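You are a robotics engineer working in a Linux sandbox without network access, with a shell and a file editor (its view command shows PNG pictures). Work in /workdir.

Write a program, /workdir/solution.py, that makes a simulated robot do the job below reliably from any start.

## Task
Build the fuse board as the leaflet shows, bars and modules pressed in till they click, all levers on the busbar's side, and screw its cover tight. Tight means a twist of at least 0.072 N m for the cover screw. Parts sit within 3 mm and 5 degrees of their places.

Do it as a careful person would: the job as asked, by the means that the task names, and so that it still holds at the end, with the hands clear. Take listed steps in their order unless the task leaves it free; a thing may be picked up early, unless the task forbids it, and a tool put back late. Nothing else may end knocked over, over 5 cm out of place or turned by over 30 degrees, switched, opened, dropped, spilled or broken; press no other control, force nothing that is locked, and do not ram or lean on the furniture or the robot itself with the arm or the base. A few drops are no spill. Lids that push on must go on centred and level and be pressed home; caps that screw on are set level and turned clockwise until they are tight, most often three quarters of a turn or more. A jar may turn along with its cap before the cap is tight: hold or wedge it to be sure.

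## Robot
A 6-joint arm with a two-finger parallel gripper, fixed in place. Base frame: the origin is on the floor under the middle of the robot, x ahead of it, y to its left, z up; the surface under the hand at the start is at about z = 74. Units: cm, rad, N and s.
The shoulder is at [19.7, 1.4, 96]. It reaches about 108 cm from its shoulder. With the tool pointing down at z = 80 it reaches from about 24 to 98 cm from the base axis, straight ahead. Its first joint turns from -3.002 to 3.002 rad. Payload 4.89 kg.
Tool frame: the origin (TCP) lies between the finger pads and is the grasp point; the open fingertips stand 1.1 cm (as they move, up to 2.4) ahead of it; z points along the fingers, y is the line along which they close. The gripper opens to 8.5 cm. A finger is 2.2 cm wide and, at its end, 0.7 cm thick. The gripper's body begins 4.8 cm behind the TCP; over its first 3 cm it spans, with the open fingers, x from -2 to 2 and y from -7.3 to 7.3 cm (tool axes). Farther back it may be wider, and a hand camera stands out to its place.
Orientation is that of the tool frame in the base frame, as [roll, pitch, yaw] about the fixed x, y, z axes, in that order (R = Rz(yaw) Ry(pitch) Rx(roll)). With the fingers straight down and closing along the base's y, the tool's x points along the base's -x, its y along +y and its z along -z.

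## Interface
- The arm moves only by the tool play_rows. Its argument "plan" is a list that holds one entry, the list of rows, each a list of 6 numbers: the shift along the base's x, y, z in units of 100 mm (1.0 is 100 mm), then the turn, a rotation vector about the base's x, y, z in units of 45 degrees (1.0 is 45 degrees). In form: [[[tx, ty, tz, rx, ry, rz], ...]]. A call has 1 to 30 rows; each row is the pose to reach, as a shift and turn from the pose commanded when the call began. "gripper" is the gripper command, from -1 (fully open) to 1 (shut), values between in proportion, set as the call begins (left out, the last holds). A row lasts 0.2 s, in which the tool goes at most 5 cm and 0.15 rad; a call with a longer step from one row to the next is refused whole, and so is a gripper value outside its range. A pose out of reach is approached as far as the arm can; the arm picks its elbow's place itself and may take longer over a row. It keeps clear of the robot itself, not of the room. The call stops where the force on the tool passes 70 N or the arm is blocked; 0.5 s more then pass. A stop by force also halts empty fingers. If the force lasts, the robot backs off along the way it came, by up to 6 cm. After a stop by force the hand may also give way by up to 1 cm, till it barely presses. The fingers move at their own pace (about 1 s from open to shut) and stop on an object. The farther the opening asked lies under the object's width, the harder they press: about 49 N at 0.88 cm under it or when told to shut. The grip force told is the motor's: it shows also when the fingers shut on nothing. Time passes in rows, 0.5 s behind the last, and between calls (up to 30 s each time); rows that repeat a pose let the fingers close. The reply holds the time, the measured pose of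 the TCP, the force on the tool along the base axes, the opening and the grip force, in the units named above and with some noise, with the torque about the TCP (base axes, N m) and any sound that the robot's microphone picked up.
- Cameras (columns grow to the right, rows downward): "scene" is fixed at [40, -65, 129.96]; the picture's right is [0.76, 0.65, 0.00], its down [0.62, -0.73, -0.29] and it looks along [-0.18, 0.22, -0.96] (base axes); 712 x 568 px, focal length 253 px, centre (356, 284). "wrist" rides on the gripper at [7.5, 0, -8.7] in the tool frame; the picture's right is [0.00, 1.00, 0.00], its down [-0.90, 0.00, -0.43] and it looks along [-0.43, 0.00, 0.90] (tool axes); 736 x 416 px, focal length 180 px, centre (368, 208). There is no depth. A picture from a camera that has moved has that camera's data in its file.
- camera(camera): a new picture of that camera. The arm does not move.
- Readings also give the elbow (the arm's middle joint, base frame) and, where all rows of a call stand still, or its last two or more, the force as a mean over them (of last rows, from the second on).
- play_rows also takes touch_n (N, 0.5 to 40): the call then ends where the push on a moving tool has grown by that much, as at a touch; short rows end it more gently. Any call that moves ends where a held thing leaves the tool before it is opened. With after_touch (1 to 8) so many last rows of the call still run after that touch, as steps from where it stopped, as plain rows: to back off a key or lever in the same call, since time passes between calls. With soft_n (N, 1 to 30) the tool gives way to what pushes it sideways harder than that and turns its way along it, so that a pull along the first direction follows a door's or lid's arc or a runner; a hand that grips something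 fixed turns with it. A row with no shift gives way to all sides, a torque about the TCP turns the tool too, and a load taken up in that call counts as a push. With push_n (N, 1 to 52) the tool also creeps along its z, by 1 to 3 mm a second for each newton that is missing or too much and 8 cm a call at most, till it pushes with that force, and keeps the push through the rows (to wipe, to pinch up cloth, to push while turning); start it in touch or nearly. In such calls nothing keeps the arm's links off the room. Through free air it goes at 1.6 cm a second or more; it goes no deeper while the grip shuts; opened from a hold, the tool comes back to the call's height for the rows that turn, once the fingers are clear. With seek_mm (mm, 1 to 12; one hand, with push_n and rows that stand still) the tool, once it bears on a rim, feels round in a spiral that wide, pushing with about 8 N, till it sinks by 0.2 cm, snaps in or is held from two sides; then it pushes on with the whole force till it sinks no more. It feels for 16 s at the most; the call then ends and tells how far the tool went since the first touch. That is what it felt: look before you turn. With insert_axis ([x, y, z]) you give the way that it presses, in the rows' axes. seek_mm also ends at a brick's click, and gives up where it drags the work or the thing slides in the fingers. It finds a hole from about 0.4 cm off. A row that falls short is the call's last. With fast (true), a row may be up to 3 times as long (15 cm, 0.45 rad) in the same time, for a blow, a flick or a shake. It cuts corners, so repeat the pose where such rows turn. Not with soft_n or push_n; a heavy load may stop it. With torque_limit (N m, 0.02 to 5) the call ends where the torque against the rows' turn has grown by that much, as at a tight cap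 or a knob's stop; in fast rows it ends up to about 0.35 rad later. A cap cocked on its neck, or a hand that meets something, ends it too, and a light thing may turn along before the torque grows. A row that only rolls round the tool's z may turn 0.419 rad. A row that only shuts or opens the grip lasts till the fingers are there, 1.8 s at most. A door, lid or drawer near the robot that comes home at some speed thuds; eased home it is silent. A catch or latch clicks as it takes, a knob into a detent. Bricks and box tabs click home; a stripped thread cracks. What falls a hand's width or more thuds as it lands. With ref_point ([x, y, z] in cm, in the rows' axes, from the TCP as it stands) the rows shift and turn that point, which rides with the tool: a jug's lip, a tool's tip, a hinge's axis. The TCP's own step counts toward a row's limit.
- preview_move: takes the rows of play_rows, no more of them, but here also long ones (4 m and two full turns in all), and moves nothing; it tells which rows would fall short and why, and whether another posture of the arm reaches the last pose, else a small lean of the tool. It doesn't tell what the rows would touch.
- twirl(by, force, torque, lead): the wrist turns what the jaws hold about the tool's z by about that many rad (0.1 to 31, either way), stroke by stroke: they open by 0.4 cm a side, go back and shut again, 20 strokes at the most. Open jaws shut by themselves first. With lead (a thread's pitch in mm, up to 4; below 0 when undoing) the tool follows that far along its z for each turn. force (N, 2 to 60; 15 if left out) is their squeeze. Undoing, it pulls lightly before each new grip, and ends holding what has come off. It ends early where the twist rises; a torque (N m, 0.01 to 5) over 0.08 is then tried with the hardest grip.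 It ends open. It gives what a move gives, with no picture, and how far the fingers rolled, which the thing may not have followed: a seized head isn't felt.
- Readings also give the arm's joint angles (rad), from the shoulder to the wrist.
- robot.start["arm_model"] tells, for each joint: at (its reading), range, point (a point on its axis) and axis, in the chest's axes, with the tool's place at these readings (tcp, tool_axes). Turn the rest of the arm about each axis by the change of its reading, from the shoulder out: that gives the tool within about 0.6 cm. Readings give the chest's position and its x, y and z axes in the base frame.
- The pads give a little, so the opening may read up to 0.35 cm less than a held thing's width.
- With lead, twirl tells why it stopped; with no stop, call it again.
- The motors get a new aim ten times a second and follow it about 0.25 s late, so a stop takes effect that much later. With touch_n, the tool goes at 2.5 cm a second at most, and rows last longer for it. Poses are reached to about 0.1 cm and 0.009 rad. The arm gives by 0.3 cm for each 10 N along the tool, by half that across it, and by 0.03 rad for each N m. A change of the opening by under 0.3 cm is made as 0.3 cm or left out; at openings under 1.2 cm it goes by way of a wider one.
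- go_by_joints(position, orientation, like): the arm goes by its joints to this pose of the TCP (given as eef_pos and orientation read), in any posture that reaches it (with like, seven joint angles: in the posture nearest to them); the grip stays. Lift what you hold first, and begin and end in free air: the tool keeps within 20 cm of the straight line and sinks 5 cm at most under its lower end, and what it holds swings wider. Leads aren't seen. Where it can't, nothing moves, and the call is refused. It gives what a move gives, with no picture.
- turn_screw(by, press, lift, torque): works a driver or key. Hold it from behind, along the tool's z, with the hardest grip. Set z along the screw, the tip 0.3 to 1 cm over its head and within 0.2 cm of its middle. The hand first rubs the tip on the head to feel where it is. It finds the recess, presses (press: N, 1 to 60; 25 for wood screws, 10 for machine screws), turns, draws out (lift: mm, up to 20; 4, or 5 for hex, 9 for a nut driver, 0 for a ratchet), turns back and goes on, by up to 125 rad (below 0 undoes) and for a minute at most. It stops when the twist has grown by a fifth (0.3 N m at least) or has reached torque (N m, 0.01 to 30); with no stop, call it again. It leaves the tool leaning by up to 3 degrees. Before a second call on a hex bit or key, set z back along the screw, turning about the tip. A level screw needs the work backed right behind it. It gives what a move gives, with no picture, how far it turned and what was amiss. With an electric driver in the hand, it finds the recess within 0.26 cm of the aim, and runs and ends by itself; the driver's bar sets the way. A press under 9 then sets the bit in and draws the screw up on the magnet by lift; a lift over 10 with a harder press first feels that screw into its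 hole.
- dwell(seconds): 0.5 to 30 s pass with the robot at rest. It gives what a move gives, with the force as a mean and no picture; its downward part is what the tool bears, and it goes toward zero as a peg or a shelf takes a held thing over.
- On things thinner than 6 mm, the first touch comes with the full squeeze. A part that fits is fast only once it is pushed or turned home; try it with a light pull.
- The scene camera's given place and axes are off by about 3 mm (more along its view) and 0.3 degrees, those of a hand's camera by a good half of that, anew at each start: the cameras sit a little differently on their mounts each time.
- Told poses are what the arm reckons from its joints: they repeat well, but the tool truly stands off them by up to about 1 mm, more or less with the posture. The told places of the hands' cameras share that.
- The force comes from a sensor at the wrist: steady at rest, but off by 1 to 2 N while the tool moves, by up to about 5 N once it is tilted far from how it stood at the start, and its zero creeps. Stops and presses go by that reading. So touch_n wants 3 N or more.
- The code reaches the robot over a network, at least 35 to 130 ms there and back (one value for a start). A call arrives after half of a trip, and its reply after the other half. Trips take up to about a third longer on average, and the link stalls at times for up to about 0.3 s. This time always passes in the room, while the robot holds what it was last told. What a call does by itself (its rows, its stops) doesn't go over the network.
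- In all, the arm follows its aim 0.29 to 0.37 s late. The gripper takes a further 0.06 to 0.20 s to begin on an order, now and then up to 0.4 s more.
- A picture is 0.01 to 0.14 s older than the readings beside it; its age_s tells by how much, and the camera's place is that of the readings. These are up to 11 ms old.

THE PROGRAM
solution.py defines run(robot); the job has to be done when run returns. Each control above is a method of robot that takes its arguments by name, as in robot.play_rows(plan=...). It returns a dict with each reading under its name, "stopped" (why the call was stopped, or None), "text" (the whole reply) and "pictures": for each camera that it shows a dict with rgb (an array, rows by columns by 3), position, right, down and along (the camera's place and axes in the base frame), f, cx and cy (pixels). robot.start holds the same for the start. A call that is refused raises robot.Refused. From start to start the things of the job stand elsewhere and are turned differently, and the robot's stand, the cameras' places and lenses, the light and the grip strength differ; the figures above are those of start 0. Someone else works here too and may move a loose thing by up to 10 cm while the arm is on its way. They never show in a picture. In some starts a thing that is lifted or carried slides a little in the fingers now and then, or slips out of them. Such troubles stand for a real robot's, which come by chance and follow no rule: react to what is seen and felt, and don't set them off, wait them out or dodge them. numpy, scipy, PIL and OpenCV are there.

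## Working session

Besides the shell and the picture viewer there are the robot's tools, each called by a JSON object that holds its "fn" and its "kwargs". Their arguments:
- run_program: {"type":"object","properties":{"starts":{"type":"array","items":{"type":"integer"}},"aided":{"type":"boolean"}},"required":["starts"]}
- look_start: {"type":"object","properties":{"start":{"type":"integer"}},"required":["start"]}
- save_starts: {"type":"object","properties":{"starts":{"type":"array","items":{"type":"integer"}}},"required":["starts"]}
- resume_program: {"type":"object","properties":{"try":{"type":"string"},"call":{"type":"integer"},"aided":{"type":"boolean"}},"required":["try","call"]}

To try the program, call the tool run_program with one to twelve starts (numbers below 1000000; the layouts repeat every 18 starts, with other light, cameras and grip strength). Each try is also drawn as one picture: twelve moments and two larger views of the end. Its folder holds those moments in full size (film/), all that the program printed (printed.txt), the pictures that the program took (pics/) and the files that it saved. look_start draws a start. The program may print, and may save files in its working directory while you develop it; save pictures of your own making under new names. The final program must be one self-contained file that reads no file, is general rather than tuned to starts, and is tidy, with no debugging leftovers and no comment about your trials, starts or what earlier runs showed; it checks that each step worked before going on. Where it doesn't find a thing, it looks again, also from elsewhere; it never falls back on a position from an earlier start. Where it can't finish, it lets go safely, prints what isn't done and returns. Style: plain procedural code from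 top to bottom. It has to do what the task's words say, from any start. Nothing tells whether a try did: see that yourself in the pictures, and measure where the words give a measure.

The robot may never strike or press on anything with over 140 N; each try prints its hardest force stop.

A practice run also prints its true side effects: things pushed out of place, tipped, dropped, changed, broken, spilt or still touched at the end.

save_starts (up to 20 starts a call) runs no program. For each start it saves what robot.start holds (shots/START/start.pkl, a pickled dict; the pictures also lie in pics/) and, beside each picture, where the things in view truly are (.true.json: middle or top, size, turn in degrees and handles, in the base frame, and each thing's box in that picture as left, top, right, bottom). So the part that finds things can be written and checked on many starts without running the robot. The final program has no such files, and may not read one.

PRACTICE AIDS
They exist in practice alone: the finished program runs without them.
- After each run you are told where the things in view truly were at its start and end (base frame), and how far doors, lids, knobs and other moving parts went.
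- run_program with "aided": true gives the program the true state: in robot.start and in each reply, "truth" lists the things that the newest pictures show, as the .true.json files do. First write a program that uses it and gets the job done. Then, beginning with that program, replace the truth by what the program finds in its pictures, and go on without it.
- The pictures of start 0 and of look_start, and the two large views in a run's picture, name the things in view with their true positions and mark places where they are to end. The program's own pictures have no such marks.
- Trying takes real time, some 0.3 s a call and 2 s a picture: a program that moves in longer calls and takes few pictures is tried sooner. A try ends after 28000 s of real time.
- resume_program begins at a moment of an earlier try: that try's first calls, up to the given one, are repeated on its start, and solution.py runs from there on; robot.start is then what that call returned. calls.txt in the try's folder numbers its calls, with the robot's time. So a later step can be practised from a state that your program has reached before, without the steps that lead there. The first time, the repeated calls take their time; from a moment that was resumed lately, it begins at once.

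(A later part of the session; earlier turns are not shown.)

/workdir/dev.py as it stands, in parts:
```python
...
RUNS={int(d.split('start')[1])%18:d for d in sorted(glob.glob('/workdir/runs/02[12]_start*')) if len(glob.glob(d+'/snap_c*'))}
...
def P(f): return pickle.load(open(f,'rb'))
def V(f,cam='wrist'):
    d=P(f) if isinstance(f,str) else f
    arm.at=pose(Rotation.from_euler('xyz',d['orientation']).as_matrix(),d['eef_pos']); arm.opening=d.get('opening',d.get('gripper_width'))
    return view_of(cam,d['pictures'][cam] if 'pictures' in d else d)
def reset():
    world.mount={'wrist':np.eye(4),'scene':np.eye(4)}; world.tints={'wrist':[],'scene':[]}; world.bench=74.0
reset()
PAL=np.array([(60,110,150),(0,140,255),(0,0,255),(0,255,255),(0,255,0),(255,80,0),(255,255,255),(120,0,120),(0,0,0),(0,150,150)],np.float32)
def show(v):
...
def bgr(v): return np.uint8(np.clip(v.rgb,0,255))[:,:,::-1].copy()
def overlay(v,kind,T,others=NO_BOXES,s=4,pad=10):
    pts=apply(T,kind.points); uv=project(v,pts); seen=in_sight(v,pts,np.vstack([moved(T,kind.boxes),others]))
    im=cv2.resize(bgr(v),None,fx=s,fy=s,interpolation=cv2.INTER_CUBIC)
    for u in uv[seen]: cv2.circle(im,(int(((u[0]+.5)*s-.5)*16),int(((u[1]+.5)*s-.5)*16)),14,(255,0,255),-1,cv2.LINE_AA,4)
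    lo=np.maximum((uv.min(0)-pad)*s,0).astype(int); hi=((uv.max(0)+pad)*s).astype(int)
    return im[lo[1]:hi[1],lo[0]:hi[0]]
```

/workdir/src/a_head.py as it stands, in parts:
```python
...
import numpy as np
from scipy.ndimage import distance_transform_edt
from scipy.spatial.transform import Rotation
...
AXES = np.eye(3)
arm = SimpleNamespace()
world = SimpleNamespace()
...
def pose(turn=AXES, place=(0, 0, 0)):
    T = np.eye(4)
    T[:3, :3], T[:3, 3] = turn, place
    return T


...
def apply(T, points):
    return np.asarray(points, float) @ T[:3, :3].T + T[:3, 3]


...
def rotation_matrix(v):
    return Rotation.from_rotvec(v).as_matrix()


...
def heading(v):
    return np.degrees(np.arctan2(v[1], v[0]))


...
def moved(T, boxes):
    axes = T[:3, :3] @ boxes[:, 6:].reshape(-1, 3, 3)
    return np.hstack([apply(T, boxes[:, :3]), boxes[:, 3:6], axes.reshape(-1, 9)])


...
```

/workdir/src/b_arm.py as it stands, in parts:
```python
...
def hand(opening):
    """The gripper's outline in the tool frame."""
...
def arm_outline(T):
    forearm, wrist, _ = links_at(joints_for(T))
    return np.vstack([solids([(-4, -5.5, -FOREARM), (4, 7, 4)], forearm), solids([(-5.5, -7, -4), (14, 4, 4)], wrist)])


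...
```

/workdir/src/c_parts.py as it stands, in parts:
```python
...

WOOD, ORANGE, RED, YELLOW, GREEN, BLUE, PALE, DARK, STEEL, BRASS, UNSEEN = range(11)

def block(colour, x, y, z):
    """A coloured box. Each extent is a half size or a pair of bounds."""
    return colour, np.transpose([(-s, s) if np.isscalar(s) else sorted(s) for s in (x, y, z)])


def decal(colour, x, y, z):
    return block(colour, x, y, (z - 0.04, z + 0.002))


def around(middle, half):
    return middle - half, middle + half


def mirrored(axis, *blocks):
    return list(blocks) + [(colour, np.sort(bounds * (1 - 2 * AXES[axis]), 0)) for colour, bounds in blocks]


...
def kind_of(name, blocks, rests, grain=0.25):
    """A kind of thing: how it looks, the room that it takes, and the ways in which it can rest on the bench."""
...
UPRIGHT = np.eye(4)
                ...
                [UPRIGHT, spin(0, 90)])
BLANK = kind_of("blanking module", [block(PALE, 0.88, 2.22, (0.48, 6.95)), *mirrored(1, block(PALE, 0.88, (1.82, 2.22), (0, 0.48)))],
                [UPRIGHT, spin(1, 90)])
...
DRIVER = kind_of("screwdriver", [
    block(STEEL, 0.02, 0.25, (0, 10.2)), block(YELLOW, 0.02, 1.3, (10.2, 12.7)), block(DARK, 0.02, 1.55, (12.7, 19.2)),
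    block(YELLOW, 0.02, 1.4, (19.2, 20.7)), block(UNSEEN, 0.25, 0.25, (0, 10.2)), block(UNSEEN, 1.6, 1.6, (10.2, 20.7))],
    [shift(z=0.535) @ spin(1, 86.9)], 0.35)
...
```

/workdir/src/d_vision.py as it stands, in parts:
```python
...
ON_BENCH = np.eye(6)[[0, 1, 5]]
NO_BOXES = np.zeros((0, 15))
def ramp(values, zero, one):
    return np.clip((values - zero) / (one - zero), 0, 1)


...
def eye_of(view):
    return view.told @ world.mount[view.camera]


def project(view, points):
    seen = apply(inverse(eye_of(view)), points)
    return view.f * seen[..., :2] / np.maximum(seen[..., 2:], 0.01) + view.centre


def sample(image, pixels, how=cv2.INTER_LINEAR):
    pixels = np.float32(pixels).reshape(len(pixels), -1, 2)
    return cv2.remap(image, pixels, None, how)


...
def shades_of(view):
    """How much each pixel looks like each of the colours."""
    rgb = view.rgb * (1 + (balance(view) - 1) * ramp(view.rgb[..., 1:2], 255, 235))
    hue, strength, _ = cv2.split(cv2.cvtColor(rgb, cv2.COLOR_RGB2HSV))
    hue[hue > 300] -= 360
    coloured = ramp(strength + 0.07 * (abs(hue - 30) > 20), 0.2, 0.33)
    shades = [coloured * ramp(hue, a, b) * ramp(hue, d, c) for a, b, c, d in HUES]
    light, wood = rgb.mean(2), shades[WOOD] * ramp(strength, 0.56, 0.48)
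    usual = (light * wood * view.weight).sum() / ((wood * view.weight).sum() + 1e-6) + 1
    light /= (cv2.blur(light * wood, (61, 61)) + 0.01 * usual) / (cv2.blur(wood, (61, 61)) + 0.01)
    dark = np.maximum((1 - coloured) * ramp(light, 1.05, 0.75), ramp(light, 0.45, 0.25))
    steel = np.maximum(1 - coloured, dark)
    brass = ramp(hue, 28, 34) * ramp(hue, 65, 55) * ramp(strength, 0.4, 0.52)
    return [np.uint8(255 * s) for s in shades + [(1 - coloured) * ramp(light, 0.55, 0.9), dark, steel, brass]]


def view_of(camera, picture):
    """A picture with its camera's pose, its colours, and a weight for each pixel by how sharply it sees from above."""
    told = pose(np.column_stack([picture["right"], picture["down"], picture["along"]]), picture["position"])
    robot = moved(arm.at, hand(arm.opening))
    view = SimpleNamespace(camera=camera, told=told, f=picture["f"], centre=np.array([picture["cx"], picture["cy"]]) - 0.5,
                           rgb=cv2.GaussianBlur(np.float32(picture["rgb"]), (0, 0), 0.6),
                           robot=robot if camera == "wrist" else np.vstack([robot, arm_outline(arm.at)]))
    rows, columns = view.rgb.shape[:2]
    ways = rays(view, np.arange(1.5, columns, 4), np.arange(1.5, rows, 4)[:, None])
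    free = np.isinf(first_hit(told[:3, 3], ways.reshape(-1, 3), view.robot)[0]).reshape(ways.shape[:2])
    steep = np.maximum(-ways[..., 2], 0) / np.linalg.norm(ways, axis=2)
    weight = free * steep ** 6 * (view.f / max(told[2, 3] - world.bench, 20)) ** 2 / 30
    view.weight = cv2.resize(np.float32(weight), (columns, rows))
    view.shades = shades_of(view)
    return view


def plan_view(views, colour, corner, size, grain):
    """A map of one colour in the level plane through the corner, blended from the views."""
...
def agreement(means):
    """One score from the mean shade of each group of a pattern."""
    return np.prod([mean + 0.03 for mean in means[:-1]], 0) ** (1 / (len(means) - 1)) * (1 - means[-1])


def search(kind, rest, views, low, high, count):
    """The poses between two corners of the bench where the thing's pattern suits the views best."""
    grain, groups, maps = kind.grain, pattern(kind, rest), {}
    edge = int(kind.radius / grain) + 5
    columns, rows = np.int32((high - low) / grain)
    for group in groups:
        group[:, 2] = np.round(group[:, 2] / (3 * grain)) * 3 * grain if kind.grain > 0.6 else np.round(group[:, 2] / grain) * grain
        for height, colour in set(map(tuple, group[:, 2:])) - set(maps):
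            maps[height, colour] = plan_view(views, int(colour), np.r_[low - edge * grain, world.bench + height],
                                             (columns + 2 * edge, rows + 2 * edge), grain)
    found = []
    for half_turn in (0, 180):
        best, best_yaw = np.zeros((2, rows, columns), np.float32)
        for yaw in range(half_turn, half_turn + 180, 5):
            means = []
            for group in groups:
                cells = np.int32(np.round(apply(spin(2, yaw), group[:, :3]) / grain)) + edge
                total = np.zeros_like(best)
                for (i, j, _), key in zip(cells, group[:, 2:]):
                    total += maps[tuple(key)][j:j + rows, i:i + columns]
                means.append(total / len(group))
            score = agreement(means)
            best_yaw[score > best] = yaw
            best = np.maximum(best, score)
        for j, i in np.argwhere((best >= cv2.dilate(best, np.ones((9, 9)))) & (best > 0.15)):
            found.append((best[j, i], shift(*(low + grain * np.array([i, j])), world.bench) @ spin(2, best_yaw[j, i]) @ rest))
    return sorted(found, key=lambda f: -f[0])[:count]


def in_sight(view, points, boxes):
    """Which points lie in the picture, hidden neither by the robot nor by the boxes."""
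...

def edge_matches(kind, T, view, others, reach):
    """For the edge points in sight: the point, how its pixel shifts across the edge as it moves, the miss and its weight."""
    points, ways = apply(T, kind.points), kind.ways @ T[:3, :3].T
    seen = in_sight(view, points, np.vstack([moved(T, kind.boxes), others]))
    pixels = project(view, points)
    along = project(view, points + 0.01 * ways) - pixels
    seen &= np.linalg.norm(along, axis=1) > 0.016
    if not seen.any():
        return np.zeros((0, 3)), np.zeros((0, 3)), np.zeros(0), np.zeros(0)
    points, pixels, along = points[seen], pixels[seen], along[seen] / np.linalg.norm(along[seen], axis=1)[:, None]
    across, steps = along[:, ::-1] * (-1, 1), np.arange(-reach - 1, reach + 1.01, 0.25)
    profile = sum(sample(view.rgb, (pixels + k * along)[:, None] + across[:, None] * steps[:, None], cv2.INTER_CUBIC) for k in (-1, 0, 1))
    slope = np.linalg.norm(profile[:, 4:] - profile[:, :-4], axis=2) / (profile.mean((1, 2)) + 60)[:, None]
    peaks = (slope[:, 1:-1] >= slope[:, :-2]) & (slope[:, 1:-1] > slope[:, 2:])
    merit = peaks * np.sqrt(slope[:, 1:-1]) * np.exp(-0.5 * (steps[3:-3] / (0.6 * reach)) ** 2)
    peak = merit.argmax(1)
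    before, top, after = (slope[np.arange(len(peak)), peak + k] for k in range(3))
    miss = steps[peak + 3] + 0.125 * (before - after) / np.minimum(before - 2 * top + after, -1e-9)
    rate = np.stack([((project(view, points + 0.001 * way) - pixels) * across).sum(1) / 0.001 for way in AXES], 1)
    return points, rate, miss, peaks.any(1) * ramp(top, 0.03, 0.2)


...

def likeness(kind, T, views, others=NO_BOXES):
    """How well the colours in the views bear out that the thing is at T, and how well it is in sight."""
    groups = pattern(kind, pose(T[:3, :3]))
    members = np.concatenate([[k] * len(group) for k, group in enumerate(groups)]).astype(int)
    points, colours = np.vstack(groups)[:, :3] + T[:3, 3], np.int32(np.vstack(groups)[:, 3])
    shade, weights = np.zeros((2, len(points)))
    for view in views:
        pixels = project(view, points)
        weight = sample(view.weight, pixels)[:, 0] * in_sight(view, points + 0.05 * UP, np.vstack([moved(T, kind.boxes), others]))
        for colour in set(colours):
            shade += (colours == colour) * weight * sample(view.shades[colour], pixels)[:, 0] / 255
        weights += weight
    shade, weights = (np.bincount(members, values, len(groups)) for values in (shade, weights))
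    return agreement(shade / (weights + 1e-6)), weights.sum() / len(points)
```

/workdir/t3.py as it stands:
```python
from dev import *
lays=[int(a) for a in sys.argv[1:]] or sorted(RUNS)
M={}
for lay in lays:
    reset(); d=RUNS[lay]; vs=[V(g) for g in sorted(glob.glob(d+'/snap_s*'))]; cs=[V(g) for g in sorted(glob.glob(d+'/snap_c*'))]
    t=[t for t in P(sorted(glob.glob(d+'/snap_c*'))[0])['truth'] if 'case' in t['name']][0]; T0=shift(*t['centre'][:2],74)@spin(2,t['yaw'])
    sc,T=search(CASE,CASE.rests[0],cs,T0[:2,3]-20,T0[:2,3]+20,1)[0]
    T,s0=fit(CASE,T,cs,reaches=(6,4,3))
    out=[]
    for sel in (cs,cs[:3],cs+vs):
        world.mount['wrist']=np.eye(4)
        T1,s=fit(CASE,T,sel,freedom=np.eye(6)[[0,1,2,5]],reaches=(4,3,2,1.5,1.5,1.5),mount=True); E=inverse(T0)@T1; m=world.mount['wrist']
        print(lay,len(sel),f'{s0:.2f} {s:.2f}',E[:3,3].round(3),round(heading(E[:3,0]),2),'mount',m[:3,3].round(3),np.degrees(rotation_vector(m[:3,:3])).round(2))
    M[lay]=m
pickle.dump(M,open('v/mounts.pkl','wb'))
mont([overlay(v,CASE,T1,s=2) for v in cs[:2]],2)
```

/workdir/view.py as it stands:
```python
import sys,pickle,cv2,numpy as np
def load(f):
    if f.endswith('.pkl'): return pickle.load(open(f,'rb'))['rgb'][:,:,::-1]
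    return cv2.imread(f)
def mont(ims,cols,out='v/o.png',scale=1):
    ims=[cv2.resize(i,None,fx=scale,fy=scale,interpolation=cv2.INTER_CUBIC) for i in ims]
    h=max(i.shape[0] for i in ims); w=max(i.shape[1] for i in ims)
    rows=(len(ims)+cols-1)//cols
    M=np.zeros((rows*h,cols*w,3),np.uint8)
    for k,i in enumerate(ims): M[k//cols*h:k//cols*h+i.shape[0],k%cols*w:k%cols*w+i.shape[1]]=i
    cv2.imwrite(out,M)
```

View /workdir/v/o.png

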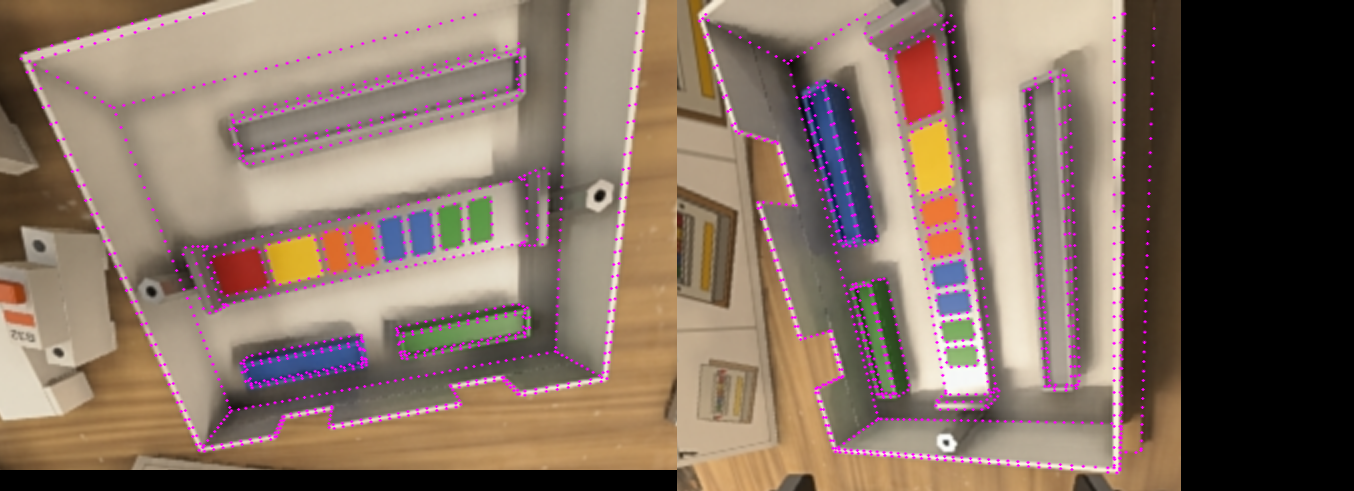

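```bash
cd /workdir && python3 - <<'E'
s=open('/workdir/src/d_vision.py').read()
s=s.replace("""    robot = moved(arm.at, hand(arm.opening))
""","""    robot = np.vstack([moved(arm.at, hand(arm.opening)), arm_outline(arm.at) if camera == "scene" else NO_BOXES])
""")
s=s.replace("""robot=robot if camera == "wrist" else np.vstack([robot, arm_outline(arm.at)]))""","""robot=robot[np.linalg.norm(robot[:, :3] - told[:3, 3], axis=1) > 2.5])""")
i=s.index('def edge_matches'); j=s.index('def likeness')
s=s[:i]+'''def edge_profiles(kind, T, views, others, reach):
    """For each edge point in sight, the contrast across the edge in quarter pixels,
    and how fast the point moves that way with a twist of the thing and with one of the camera."""
    points, ways, middle = apply(T, kind.points), kind.ways @ T[:3, :3].T, apply(T, kind.middle)
    steps, boxes = np.arange(-reach - 0.5, reach + 0.6, 0.25), np.vstack([moved(T, kind.boxes), others])
    contrasts, rates = [np.zeros((0, len(steps) - 4))], [np.zeros((0, 12))]
    for view in views:
        along, eye = project(view, points + 0.01 * ways) - project(view, points), eye_of(view)
        seen = in_sight(view, points, boxes) & (np.linalg.norm(along, axis=1) > 0.016)
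        if not seen.any():
            continue
        at, along = points[seen], along[seen] / np.linalg.norm(along[seen], axis=1)[:, None]
        pixels, across = project(view, at), along[:, ::-1] * (-1, 1)
        strip = sum(sample(view.rgb, (pixels + k * along)[:, None] + across[:, None] * steps[:, None], cv2.INTER_CUBIC) for k in (-1, 0, 1))
        contrasts.append(np.linalg.norm(strip[:, 4:] - strip[:, :-4], axis=2) / (strip.mean((1, 2)) + 60)[:, None])
        rate = np.stack([((project(view, at + 0.001 * way) - pixels) * across).sum(1) / 0.001 for way in AXES], 1)
        rates.append(np.c_[rate, np.cross(at - middle, rate), -rate @ eye[:3, :3], np.cross(rate, at - eye[:3, 3]) @ eye[:3, :3]])
    return np.vstack(contrasts), np.vstack(rates)


def nearest_edges(contrast, reach):
    """How many pixels off the likeliest edge lies in each profile, and how clear it is."""
    steps = np.linspace(-reach, reach, contrast.shape[1])[1:-1]
    peaks = (contrast[:, 1:-1] >= contrast[:, :-2]) & (contrast[:, 1:-1] > contrast[:, 2:])
    peak = (peaks * np.sqrt(contrast[:, 1:-1]) * np.exp(-0.5 * (steps / (0.6 * reach)) ** 2)).argmax(1)
    before, top, after = (contrast[np.arange(len(peak)), peak + k] for k in range(3))
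    return steps[peak] + 0.125 * (before - after) / np.minimum(before - 2 * top + after, -1e-4), peaks.any(1) * ramp(top, 0.03, 0.2)


def robust_solution(A, miss, weight, scale, doubt):
    """Least squares that gives way to outliers; doubt is how far each unknown may be expected to be off."""
    x = np.zeros(A.shape[1])
    for width in (3, 2, 1, 1, 1):
        trust = weight ** 2 / (1 + ((miss - A @ x) / (width * scale)) ** 2) / (4 * scale) ** 2
        x = np.linalg.solve(A.T @ (A * trust[:, None]) + np.diag(1 / doubt ** 2), A.T @ (trust * miss))
    return x


def twisted(T, twist, about=np.zeros(3)):
    return pose(rotation_matrix(twist[3:]), about + twist[:3]) @ pose(place=-about) @ T


def align(kind, T, views, others, slack, freedom=ON_BENCH):
    """Tries all small moves of a pose, up to slack in each of three ways, and takes the one that meets the most edges."""
    sizes = np.where(freedom[:, 3:].any(1), slack / kind.radius * 1.5, slack)
    twists = (np.indices((11, 11, 11)).reshape(3, -1).T / 5 - 1) * sizes @ freedom
    contrast, rates = edge_profiles(kind, T, views, others, 20)
    if not len(contrast):
        return T
    keep = slice(None, None, 1 + len(contrast) // 1000)
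    blur = 4 * np.clip(0.12 * slack * np.median(np.linalg.norm(rates[:, :3], axis=1)), 0.3, 2)
    ridges = gaussian_filter1d(np.sqrt(np.minimum(contrast[keep], 0.5)), blur, axis=1)
    cells = np.clip(np.int32(4 * (rates[keep, :6] @ twists.T + 20) + 0.5), 0, ridges.shape[1] - 1)
    return twisted(T, twists[np.take_along_axis(ridges, cells, 1).sum(0).argmax()], apply(T, kind.middle))


def fit(kind, T, views, others=NO_BOXES, freedom=ON_BENCH, reaches=(2.5, 1.5, 1.5), mount=False):
    """Moves a pose, by the twists allowed, till the thing's edges lie on those in the views. Also gives the share that do."""
    doubt = np.r_[np.where(freedom[:, 3:].any(1), 0.1, 0.5), [0.2] * 3, [0.004] * 3]
    for reach in reaches:
        contrast, rates = edge_profiles(kind, T, views, others, reach)
        miss, weight = nearest_edges(contrast, reach)
        A = np.c_[rates[:, :6] @ freedom.T, rates[:, 6:] * mount]
        x = robust_solution(A, miss, weight, 0.15 * reach, doubt)
        T = twisted(T, x[:-6] @ freedom, apply(T, kind.middle))
        world.mount["wrist"] = world.mount["wrist"] @ twisted(np.eye(4), x[-6:])
    return T, (np.sqrt(weight) * (abs(miss - A @ x) < 0.6)).sum() / (len(miss) + 5)


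'''+s[j:]
open('/workdir/src/d_vision.py','w').write(s)
s=open('/workdir/src/a_head.py').read()
s=s.replace("import distance_transform_edt","import distance_transform_edt, gaussian_filter1d")
open('/workdir/src/a_head.py','w').write(s)
s=open('t3.py').read()
s=s.replace("T,s0=fit(CASE,T,cs,reaches=(6,4,3))","T=align(CASE,T,cs,NO_BOXES,1.5); T=align(CASE,T,cs,NO_BOXES,.5); T,s0=fit(CASE,T,cs)").replace("(cs,cs[:3],cs+vs)","(cs[:3],cs)")
open('t3.py','w').write(s)
E
time python3 t3.py
```

```text
0 3 0.45 0.68 [-0.004 -0.099 -0.085] -0.19 mount [-0.055 -0.015 -0.007] [-0.07 -0.08 -0.15]
0 5 0.45 0.70 [ 0.013 -0.076  0.006] -0.24 mount [-0.103  0.02  -0.094] [-0.04 -0.03 -0.1 ]
1 3 0.48 0.53 [-0.011  0.053 -0.067] -0.31 mount [-0.023 -0.067  0.014] [-0.07  0.1   0.03]
1 5 0.48 0.52 [ 0.     0.06  -0.022] -0.58 mount [-0.024 -0.017 -0.   ] [ 0.04 -0.03  0.29]
2 3 0.47 0.76 [-0.003 -0.011  0.301] 0.08 mount [ 0.05   0.084 -0.119] [-0.21 -0.23  0.03]
2 5 0.47 0.78 [-0.066  0.044  0.024] 0.23 mount [0.137 0.022 0.167] [-0.2  -0.22 -0.12]
3 3 0.32 0.67 [-0.056  0.15  -0.138] -0.66 mount [-0.192 -0.139 -0.024] [-0.01  0.21  0.25]
3 5 0.32 0.67 [-0.004  0.131  0.045] -0.4 mount [-0.173 -0.095 -0.203] [-0.03  0.19 -0.05]
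4 3 0.58 0.73 [ 0.072  0.054 -0.075] -0.16 mount [ 0.009 -0.136 -0.088] [-0.21 -0.1   0.2 ]
4 5 0.58 0.76 [ 0.086  0.045 -0.02 ] -0.12 mount [ 0.027 -0.148 -0.142] [-0.26 -0.15  0.14]
6 3 0.35 0.64 [-0.087 -0.059 -0.055] -0.23 mount [0.042 0.003 0.021] [-0.25  0.11 -0.07]
6 5 0.35 0.64 [-0.093 -0.076 -0.045] -0.61 mount [0.045 0.014 0.027] [-0.19 -0.04  0.25]
7 3 0.30 0.66 [ 0.085 -0.065 -0.096] 0.11 mount [ 0.146 -0.151 -0.077] [-0.27  0.19 -0.14]
7 5 0.30 0.65 [ 0.088 -0.076 -0.087] -0.21 mount [ 0.151 -0.104 -0.077] [-0.15  0.05  0.14]
8 3 0.41 0.76 [-0.004  0.019 -0.266] 0.02 mount [-0.06  -0.109 -0.106] [-0.14 -0.01  0.02]
8 5 0.41 0.76 [ 0.05  -0.055  0.026] -0.49 mount [-0.143 -0.086 -0.425] [-0.2  -0.18  0.5 ]
9 3 0.41 0.75 [-0.06  0.03 -0.14] 0.41 mount [ 0.009 -0.252 -0.105] [-0.04 -0.04 -0.06]
9 5 0.41 0.78 [-0.047  0.018 -0.095] 0.41 mount [ 0.01  -0.235 -0.148] [-0.02 -0.05 -0.08]
10 3 0.50 0.75 [ 0.03   0.108 -0.244] -0.14 mount [-0.048 -0.219  0.079] [-0.27  0.06 -0.04]
10 5 0.50 0.76 [ 0.083  0.073 -0.069] 0.0 mount [-0.041 -0.158 -0.084] [-0.23  0.02 -0.2 ]
11 3 0.48 0.74 [0.052 0.003 0.039] 0.01 mount [-0.094 -0.007  0.019] [ 0.14 -0.   -0.17]
11 5 0.48 0.75 [ 0.039  0.017 -0.001] -0.12 mount [-0.095  0.021  0.076] [ 0.21 -0.04 -0.06]
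12 3 0.50 0.67 [-0.005  0.035 -0.181] -0.34 mount [ 0.008 -0.121  0.057] [-0.18  0.15  0.09]
12 5 0.50 0.66 [-0.036  0.074 -0.021] -0.56 mount [-0.02  -0.066 -0.091] [-0.14  0.06  0.27]
13 3 0.33 0.72 [-0.047  0.176 -0.231] 0.4 mount [-0.085  0.122  0.053] [-0.2  0.1 -0.3]
13 5 0.33 0.70 [-0.062  0.142 -0.134] -0.0 mount [-0.118  0.195 -0.026] [-0.05 -0.05  0.06]
14 3 0.40 0.69 [-0.005  0.02   0.007] -0.61 mount [-0.115  0.063  0.032] [-0.23 -0.08  0.08]
14 5 0.40 0.69 [-0.006  0.011 -0.034] -0.68 mount [-0.09   0.049  0.061] [-0.23 -0.15  0.14]
15 3 0.40 0.58 [-0.091  0.041 -0.144] -0.1 mount [-0.058 -0.055  0.001] [-0.26  0.08 -0.16]
15 5 0.40 0.58 [-0.068  0.02  -0.047] -0.36 mount [-0.074 -0.001 -0.078] [-0.18 -0.02  0.04]
17 3 0.58 0.78 [ 0.049 -0.024  0.01 ] 0.22 mount [-0.11  -0.119  0.001] [-0.05  0.17  0.14]
17 5 0.58 0.77 [ 0.061 -0.01  -0.027] 0.4 mount [-0.006 -0.124  0.052] [-0.04  0.05 -0.09]
real	0m18.030s
user	0m21.512s
sys	0m0.562s
```

```bash
cd /workdir && cat > t4.py <<'E'
from dev import *
M=P('v/mounts.pkl'); ims=[]
def best_views(vs,p,n=4): return sorted(vs,key=lambda v:-sample(v.weight,project(v,np.array([p],float)))[0,0])[:n]
def crop(v,p,r=40,s=4):
    u=project(v,np.array([p],float))[0]; return cv2.resize(cv2.getRectSubPix(bgr(v),(2*r,2*r),tuple(map(float,u))),None,fx=s,fy=s,interpolation=cv2.INTER_CUBIC)
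for lay in (9,0,12):
    reset(); world.mount['wrist']=M[lay]; d=RUNS[lay]; vs=[V(g) for g in sorted(glob.glob(d+'/snap_s*'))]; tr=P(d+'/start.pkl')['truth']
    tr2=P(sorted(glob.glob(d+'/snap_c*'))[0])['truth']
    for t in tr:
        if 'entry' in t['name'] or 'blank' in t['name']:
            print(lay,t['name'],t['centre'],t['yaw'],[q['centre'] for q in tr2 if q['name']==t['name']])
            ims.append(crop(best_views(vs,t['centre'])[0],t['centre']))
    C=np.array([t['centre'][:2] for t in tr]); low,high=C.min(0)-20,C.max(0)+20
    D=search(DRIVER,DRIVER.rests[0],vs,low,high,1)[0][1]; p=D[:3,3]+[-5,5,0]; ims.append(crop(best_views(vs,p)[0],p))
    print([(round(float(s),2),T[:2,3].round(1)) for s,T in search(ENTRY,ENTRY.rests[0],vs,low,high,8)])
mont(ims,4)
E
python3 t4.py
```

```text
9 cable entry [60.2, -26.4, 75.7] -112.0 [[60.2, -26.4, 75.7], [52.8, -23.8, 75.7]]
9 cable entry [52.8, -23.8, 75.7] 43.0 [[60.2, -26.4, 75.7], [52.8, -23.8, 75.7]]
9 blanking module [62.9, -7.2, 74.9] 98.0 [[62.9, -7.2, 74.9]]
[(0.77, array([ 32.2, -29.2])), (0.74, array([ 32.4, -29.2])), (0.73, array([ 21.2, -36.9])), (0.71, array([ 53.2, -23.4])), (0.71, array([ 52.9, -23.7])), (0.7, array([ 21.9, -36.7])), (0.66, array([  69.9, -104.9])), (0.63, array([ 40.9, -26.7]))]
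0 cable entry [54.0, -28.2, 75.7] -23.0 [[54.0, -28.2, 75.7], [68.0, -10.4, 75.7]]
0 cable entry [68.0, -10.4, 75.7] 38.0 [[54.0, -28.2, 75.7], [68.0, -10.4, 75.7]]
0 blanking module [65.5, -23.0, 74.9] 29.0 [[65.5, -23.0, 74.9]]
[(0.85, array([ 67.8, -11. ])), (0.85, array([ 67.8, -10.7])), (0.69, array([ 69., -21.])), (0.68, array([ 60., -59.])), (0.68, array([ 60. , -58.7])), (0.67, array([ 69. , -20.7])), (0.64, array([ 33.6, -47.2])), (0.64, array([ 33. , -47.2]))]
12 cable entry [35.5, -46.2, 75.7] -178.0 [[35.5, -46.2, 75.7], [64.9, -17.6, 75.7]]
12 cable entry [64.9, -17.6, 75.7] 93.0 [[35.5, -46.2, 75.7], [64.9, -17.6, 75.7]]
12 blanking module [59.3, -26.5, 74.9] 139.0 [[59.3, -26.5, 74.9]]
[(0.92, array([ 35.4, -46.2])), (0.91, array([ 35.6, -46. ])), (0.85, array([ 64.9, -17.8])), (0.82, array([ 64.6, -17.8])), (0.71, array([ 45.2, -46. ])), (0.68, array([ 45.6, -45.5])), (0.67, array([ 24.2, -39.5])), (0.66, array([ 77.9, -12.5]))]
```

View /workdir/v/o.png

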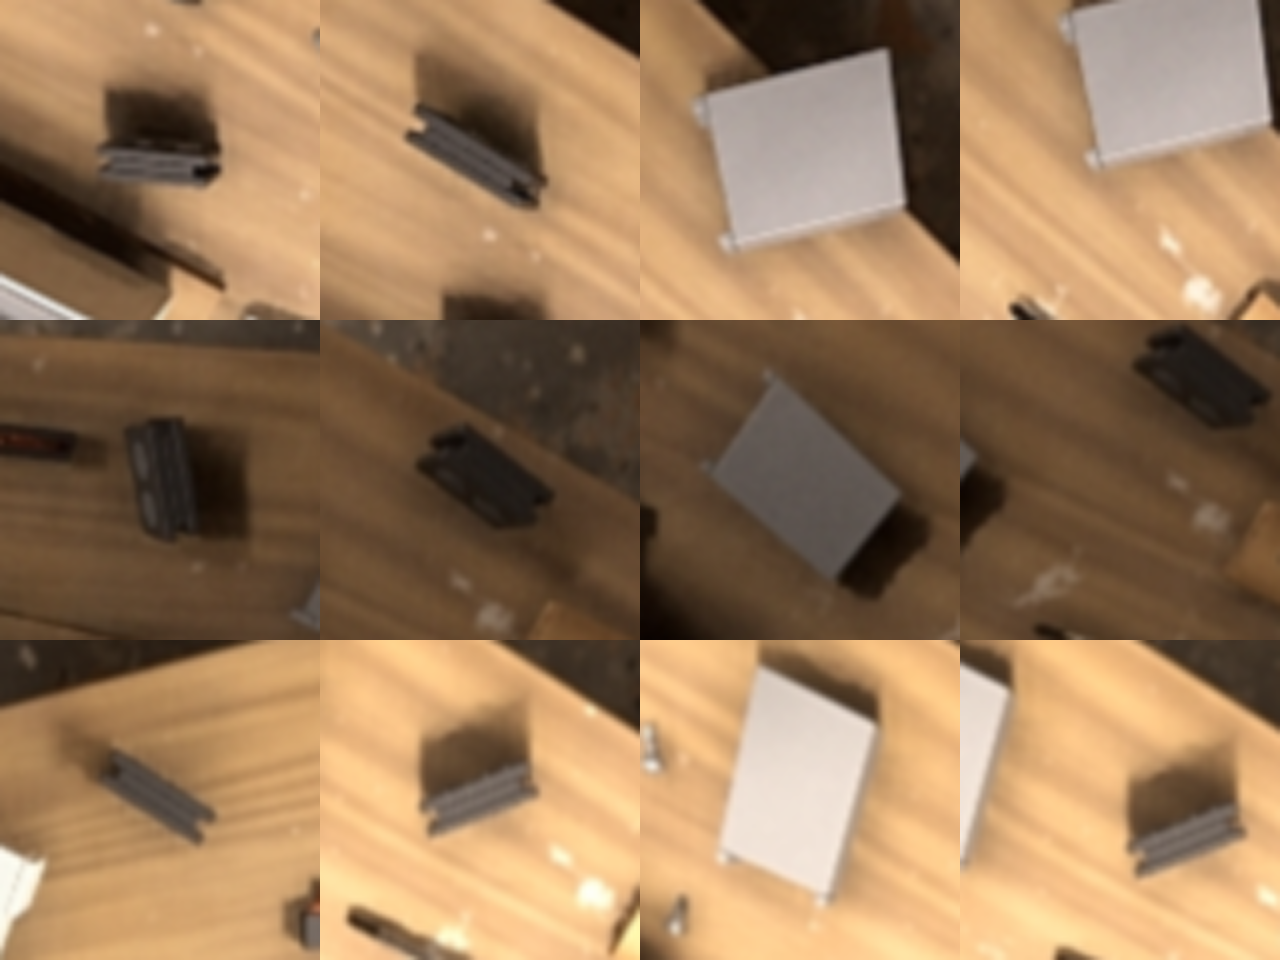

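```bash
cd /workdir && python3 - <<'E'
s=open('/workdir/src/d_vision.py').read()
s=s.replace("ramp(light, 0.45, 0.25))","ramp(light, 0.55, 0.35) * ramp(strength, 0.55, 0.38))")
s=s.replace("""    found = []
    for half_turn""","""    wood = plan_view(views, WOOD, np.r_[low - edge * grain, world.bench], (columns + 2 * edge, rows + 2 * edge), grain)
    on_bench = ramp(cv2.blur(wood, (2 * edge + int(4 / grain),) * 2)[edge:-edge, edge:-edge], 0.08, 0.25)
    found = []
    for half_turn""")
s=s.replace("score = agreement(means)","score = agreement(means) * on_bench")
open('/workdir/src/d_vision.py','w').write(s)
s=open('/workdir/src/c_parts.py').read()
s=s.replace("*mirrored(1, block(PALE, 0.88, (1.82, 2.22), (0, 0.48)))]","*mirrored(1, block(STEEL, 0.88, (1.82, 2.22), (0, 0.48)))]")
open('/workdir/src/c_parts.py','w').write(s)
E
cat > t5.py <<'E'
from dev import *
M=P('v/mounts.pkl'); ims=[]
def best_views(vs,p,n=4): return sorted(vs,key=lambda v:-sample(v.weight,project(v,np.array([p],float)))[0,0])[:n]
def crop(v,p,r=40,s=4):
    u=project(v,np.array([p],float))[0]; return cv2.resize(cv2.getRectSubPix(bgr(v),(2*r,2*r),tuple(map(float,u))),None,fx=s,fy=s,interpolation=cv2.INTER_CUBIC)
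for lay in (9,2,10):
    reset(); world.mount['wrist']=M[lay]; d=RUNS[lay]; vs=[V(g) for g in sorted(glob.glob(d+'/snap_s*'))]; tr=P(d+'/start.pkl')['truth']
    C=np.array([t['centre'][:2] for t in tr]); low,high=C.min(0)-20,C.max(0)+20
    D=search(DRIVER,DRIVER.rests[0],vs,low,high,1)[0][1]; p=apply(D,DRIVER.middle)+[-5,5,0]; bv=best_views(vs,p); ims+=[crop(bv[0],p),crop(bv[1],p)]
    for h in (1.0,1.3,1.6,2.0,2.4):
        k=kind_of("s", [block(WOOD, 3.7, 1.7, (0, h)), *mirrored(0, decal(DARK, around(2, 0.25), 0.25, h))], [UPRIGHT])
        T=search(k,k.rests[0],vs,p[:2]-6,p[:2]+6,1)[0][1]; T=align(k,T,bv,NO_BOXES,.6); T,s=fit(k,T,bv); print(lay,h,round(s,2),np.round(likeness(k,T,vs),2))
    ims.append(overlay(bv[0],k,T))
reset()
for f in glob.glob('runs/005_start4/snap_blank*')[:3]:
    v=V(f); ims.append(crop(v,(60.51,-15.10,74.9),53,3))
mont(ims,3)
E
python3 t5.py
```

```text
9 1.0 0.23 [0.24 1.62]
9 1.3 0.2 [0.26 1.61]
9 1.6 0.22 [0.53 1.25]
9 2.0 0.25 [0.41 1.14]
9 2.4 0.18 [0.17 1.28]
2 1.0 0.23 [0.44 1.32]
2 1.3 0.23 [0.46 1.35]
2 1.6 0.2 [0.78 1.3 ]
2 2.0 0.18 [0.14 1.32]
2 2.4 0.24 [0.49 1.31]
10 1.0 0.22 [0.59 1.3 ]
10 1.3 0.22 [0.19 1.25]
10 1.6 0.15 [0.56 1.29]
10 2.0 0.25 [0.17 1.23]
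10 2.4 0.22 [0.17 1.24]Traceback (most recent call last):
  File "/workdir/t5.py", line 16, in <module>
    v=V(f); ims.append(crop(v,(60.51,-15.10,74.9),53,3))
  File "/workdir/dev.py", line 13, in V
    return view_of(cam,d['pictures'][cam] if 'pictures' in d else d)
  File "solution", line 452, in view_of
  File "solution", line 169, in hand
TypeError: unsupported operand type(s) for /: 'NoneType' and 'int'
```

View /workdir/v/o.png

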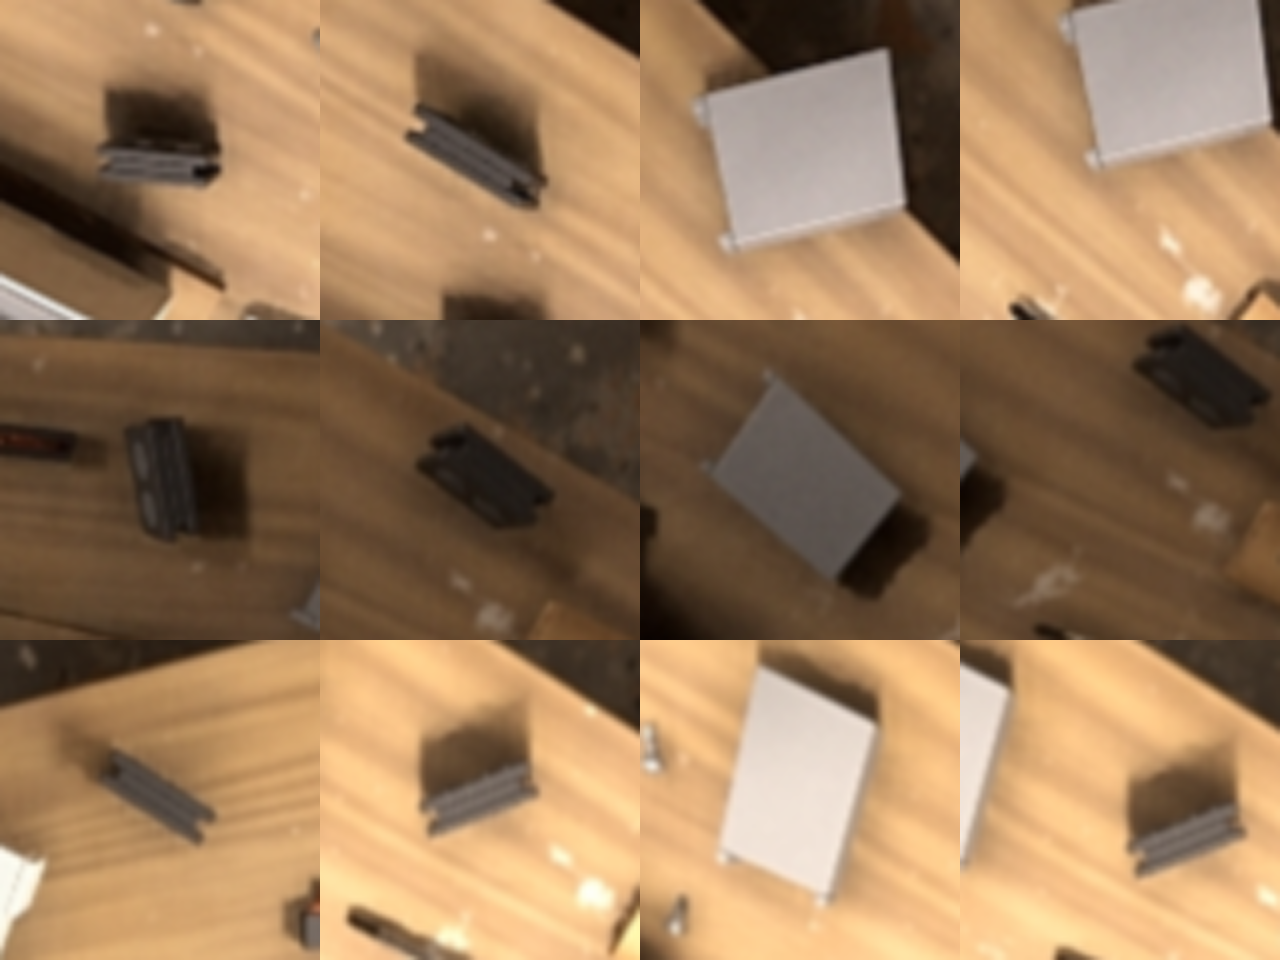

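```bash
cd /workdir && sed -i "s/d.get('opening',d.get('gripper_width'))/d.get('opening',d.get('gripper_width',8.5))/" dev.py && sed -i 's/print(lay,h.*$/pass/' t5.py && python3 t5.py && python3 -c "
import cv2; i=cv2.imread('v/o.png'); cv2.imwrite('v/o.png',cv2.resize(i,None,fx=.7,fy=.7,interpolation=cv2.INTER_AREA))"
```

```text
(no output)
```

View /workdir/v/o.png

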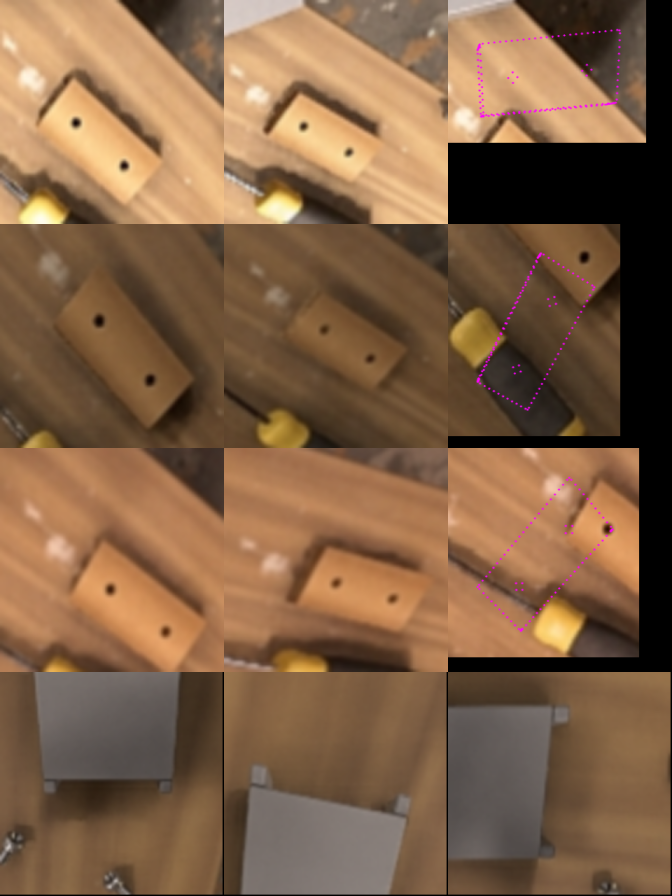

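```bash
cd /workdir && python3 - <<'E'
s=open('/workdir/src/d_vision.py').read()
s=s.replace("""    return [np.uint8(255 * s) for s in shades + [(1 - coloured) * ramp(light, 0.55, 0.9), dark, steel, brass]]""",
"""    pale = (1 - coloured) * ramp(light, 0.55, 0.9)
    hole = ramp(light / (cv2.morphologyEx(light, cv2.MORPH_CLOSE, np.ones((7, 7))) + 0.01), 0.85, 0.55)
    return [np.uint8(255 * s) for s in shades + [pale, dark, steel, brass, hole]]""")
open('/workdir/src/d_vision.py','w').write(s)
s=open('/workdir/src/c_parts.py').read()
s=s.replace("BRASS, UNSEEN = range(11)","BRASS, HOLE, UNSEEN = range(12)").replace("decal(DARK, around(2, 0.25)","decal(HOLE, around(2, 0.25)")
open('/workdir/src/c_parts.py','w').write(s)
s=open('t5.py').read()
s=s.replace("decal(DARK","decal(HOLE").replace("; pass","; print(lay,h,round(s,2),np.round(likeness(k,T,vs),2),T[:2,3].round(1),round(heading(T[:3,0])))").replace("(1.0,1.3,1.6,2.0,2.4)","(.6,.9,1.2,1.5,2.0)")
open('t5.py','w').write(s)
E
sed -i 's/(0,150,150)\]/(0,150,150),(0,0,0)]/' dev.py; python3 t5.py
```

```text
9 0.6 0.26 [0.17 1.21] [73.6 -1.4] 45
9 0.9 0.31 [0.17 1.22] [73.3 -1.7] 45
9 1.2 0.29 [0.18 1.24] [72.9 -2. ] 44
9 1.5 0.27 [0.17 1.22] [72.9 -2. ] 44
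9 2.0 0.25 [0.98 1.19] [72.6 -1.7] -135
2 0.6 0.2 [0.26 1.22] [79.7  2.9] 27
2 0.9 0.6 [0.95 1.32] [78.   0.9] -135
2 1.2 0.76 [1.01 1.32] [77.9  0.7] 45
2 1.5 0.6 [0.91 1.3 ] [77.9  0.7] -135
2 2.0 0.15 [0.73 1.15] [79.6  3.1] 3
10 0.6 0.24 [0.17 1.06] [73.6 -8.5] -135
10 0.9 0.25 [0.5 1.1] [73.6 -9.8] 67
10 1.2 0.85 [1.02 1.1 ] [ 74.3 -10. ] -135
10 1.5 0.26 [0.48 1.09] [73.7 -9.7] -150
10 2.0 0.24 [0.19 1.08] [73.4 -9.7] 28
```

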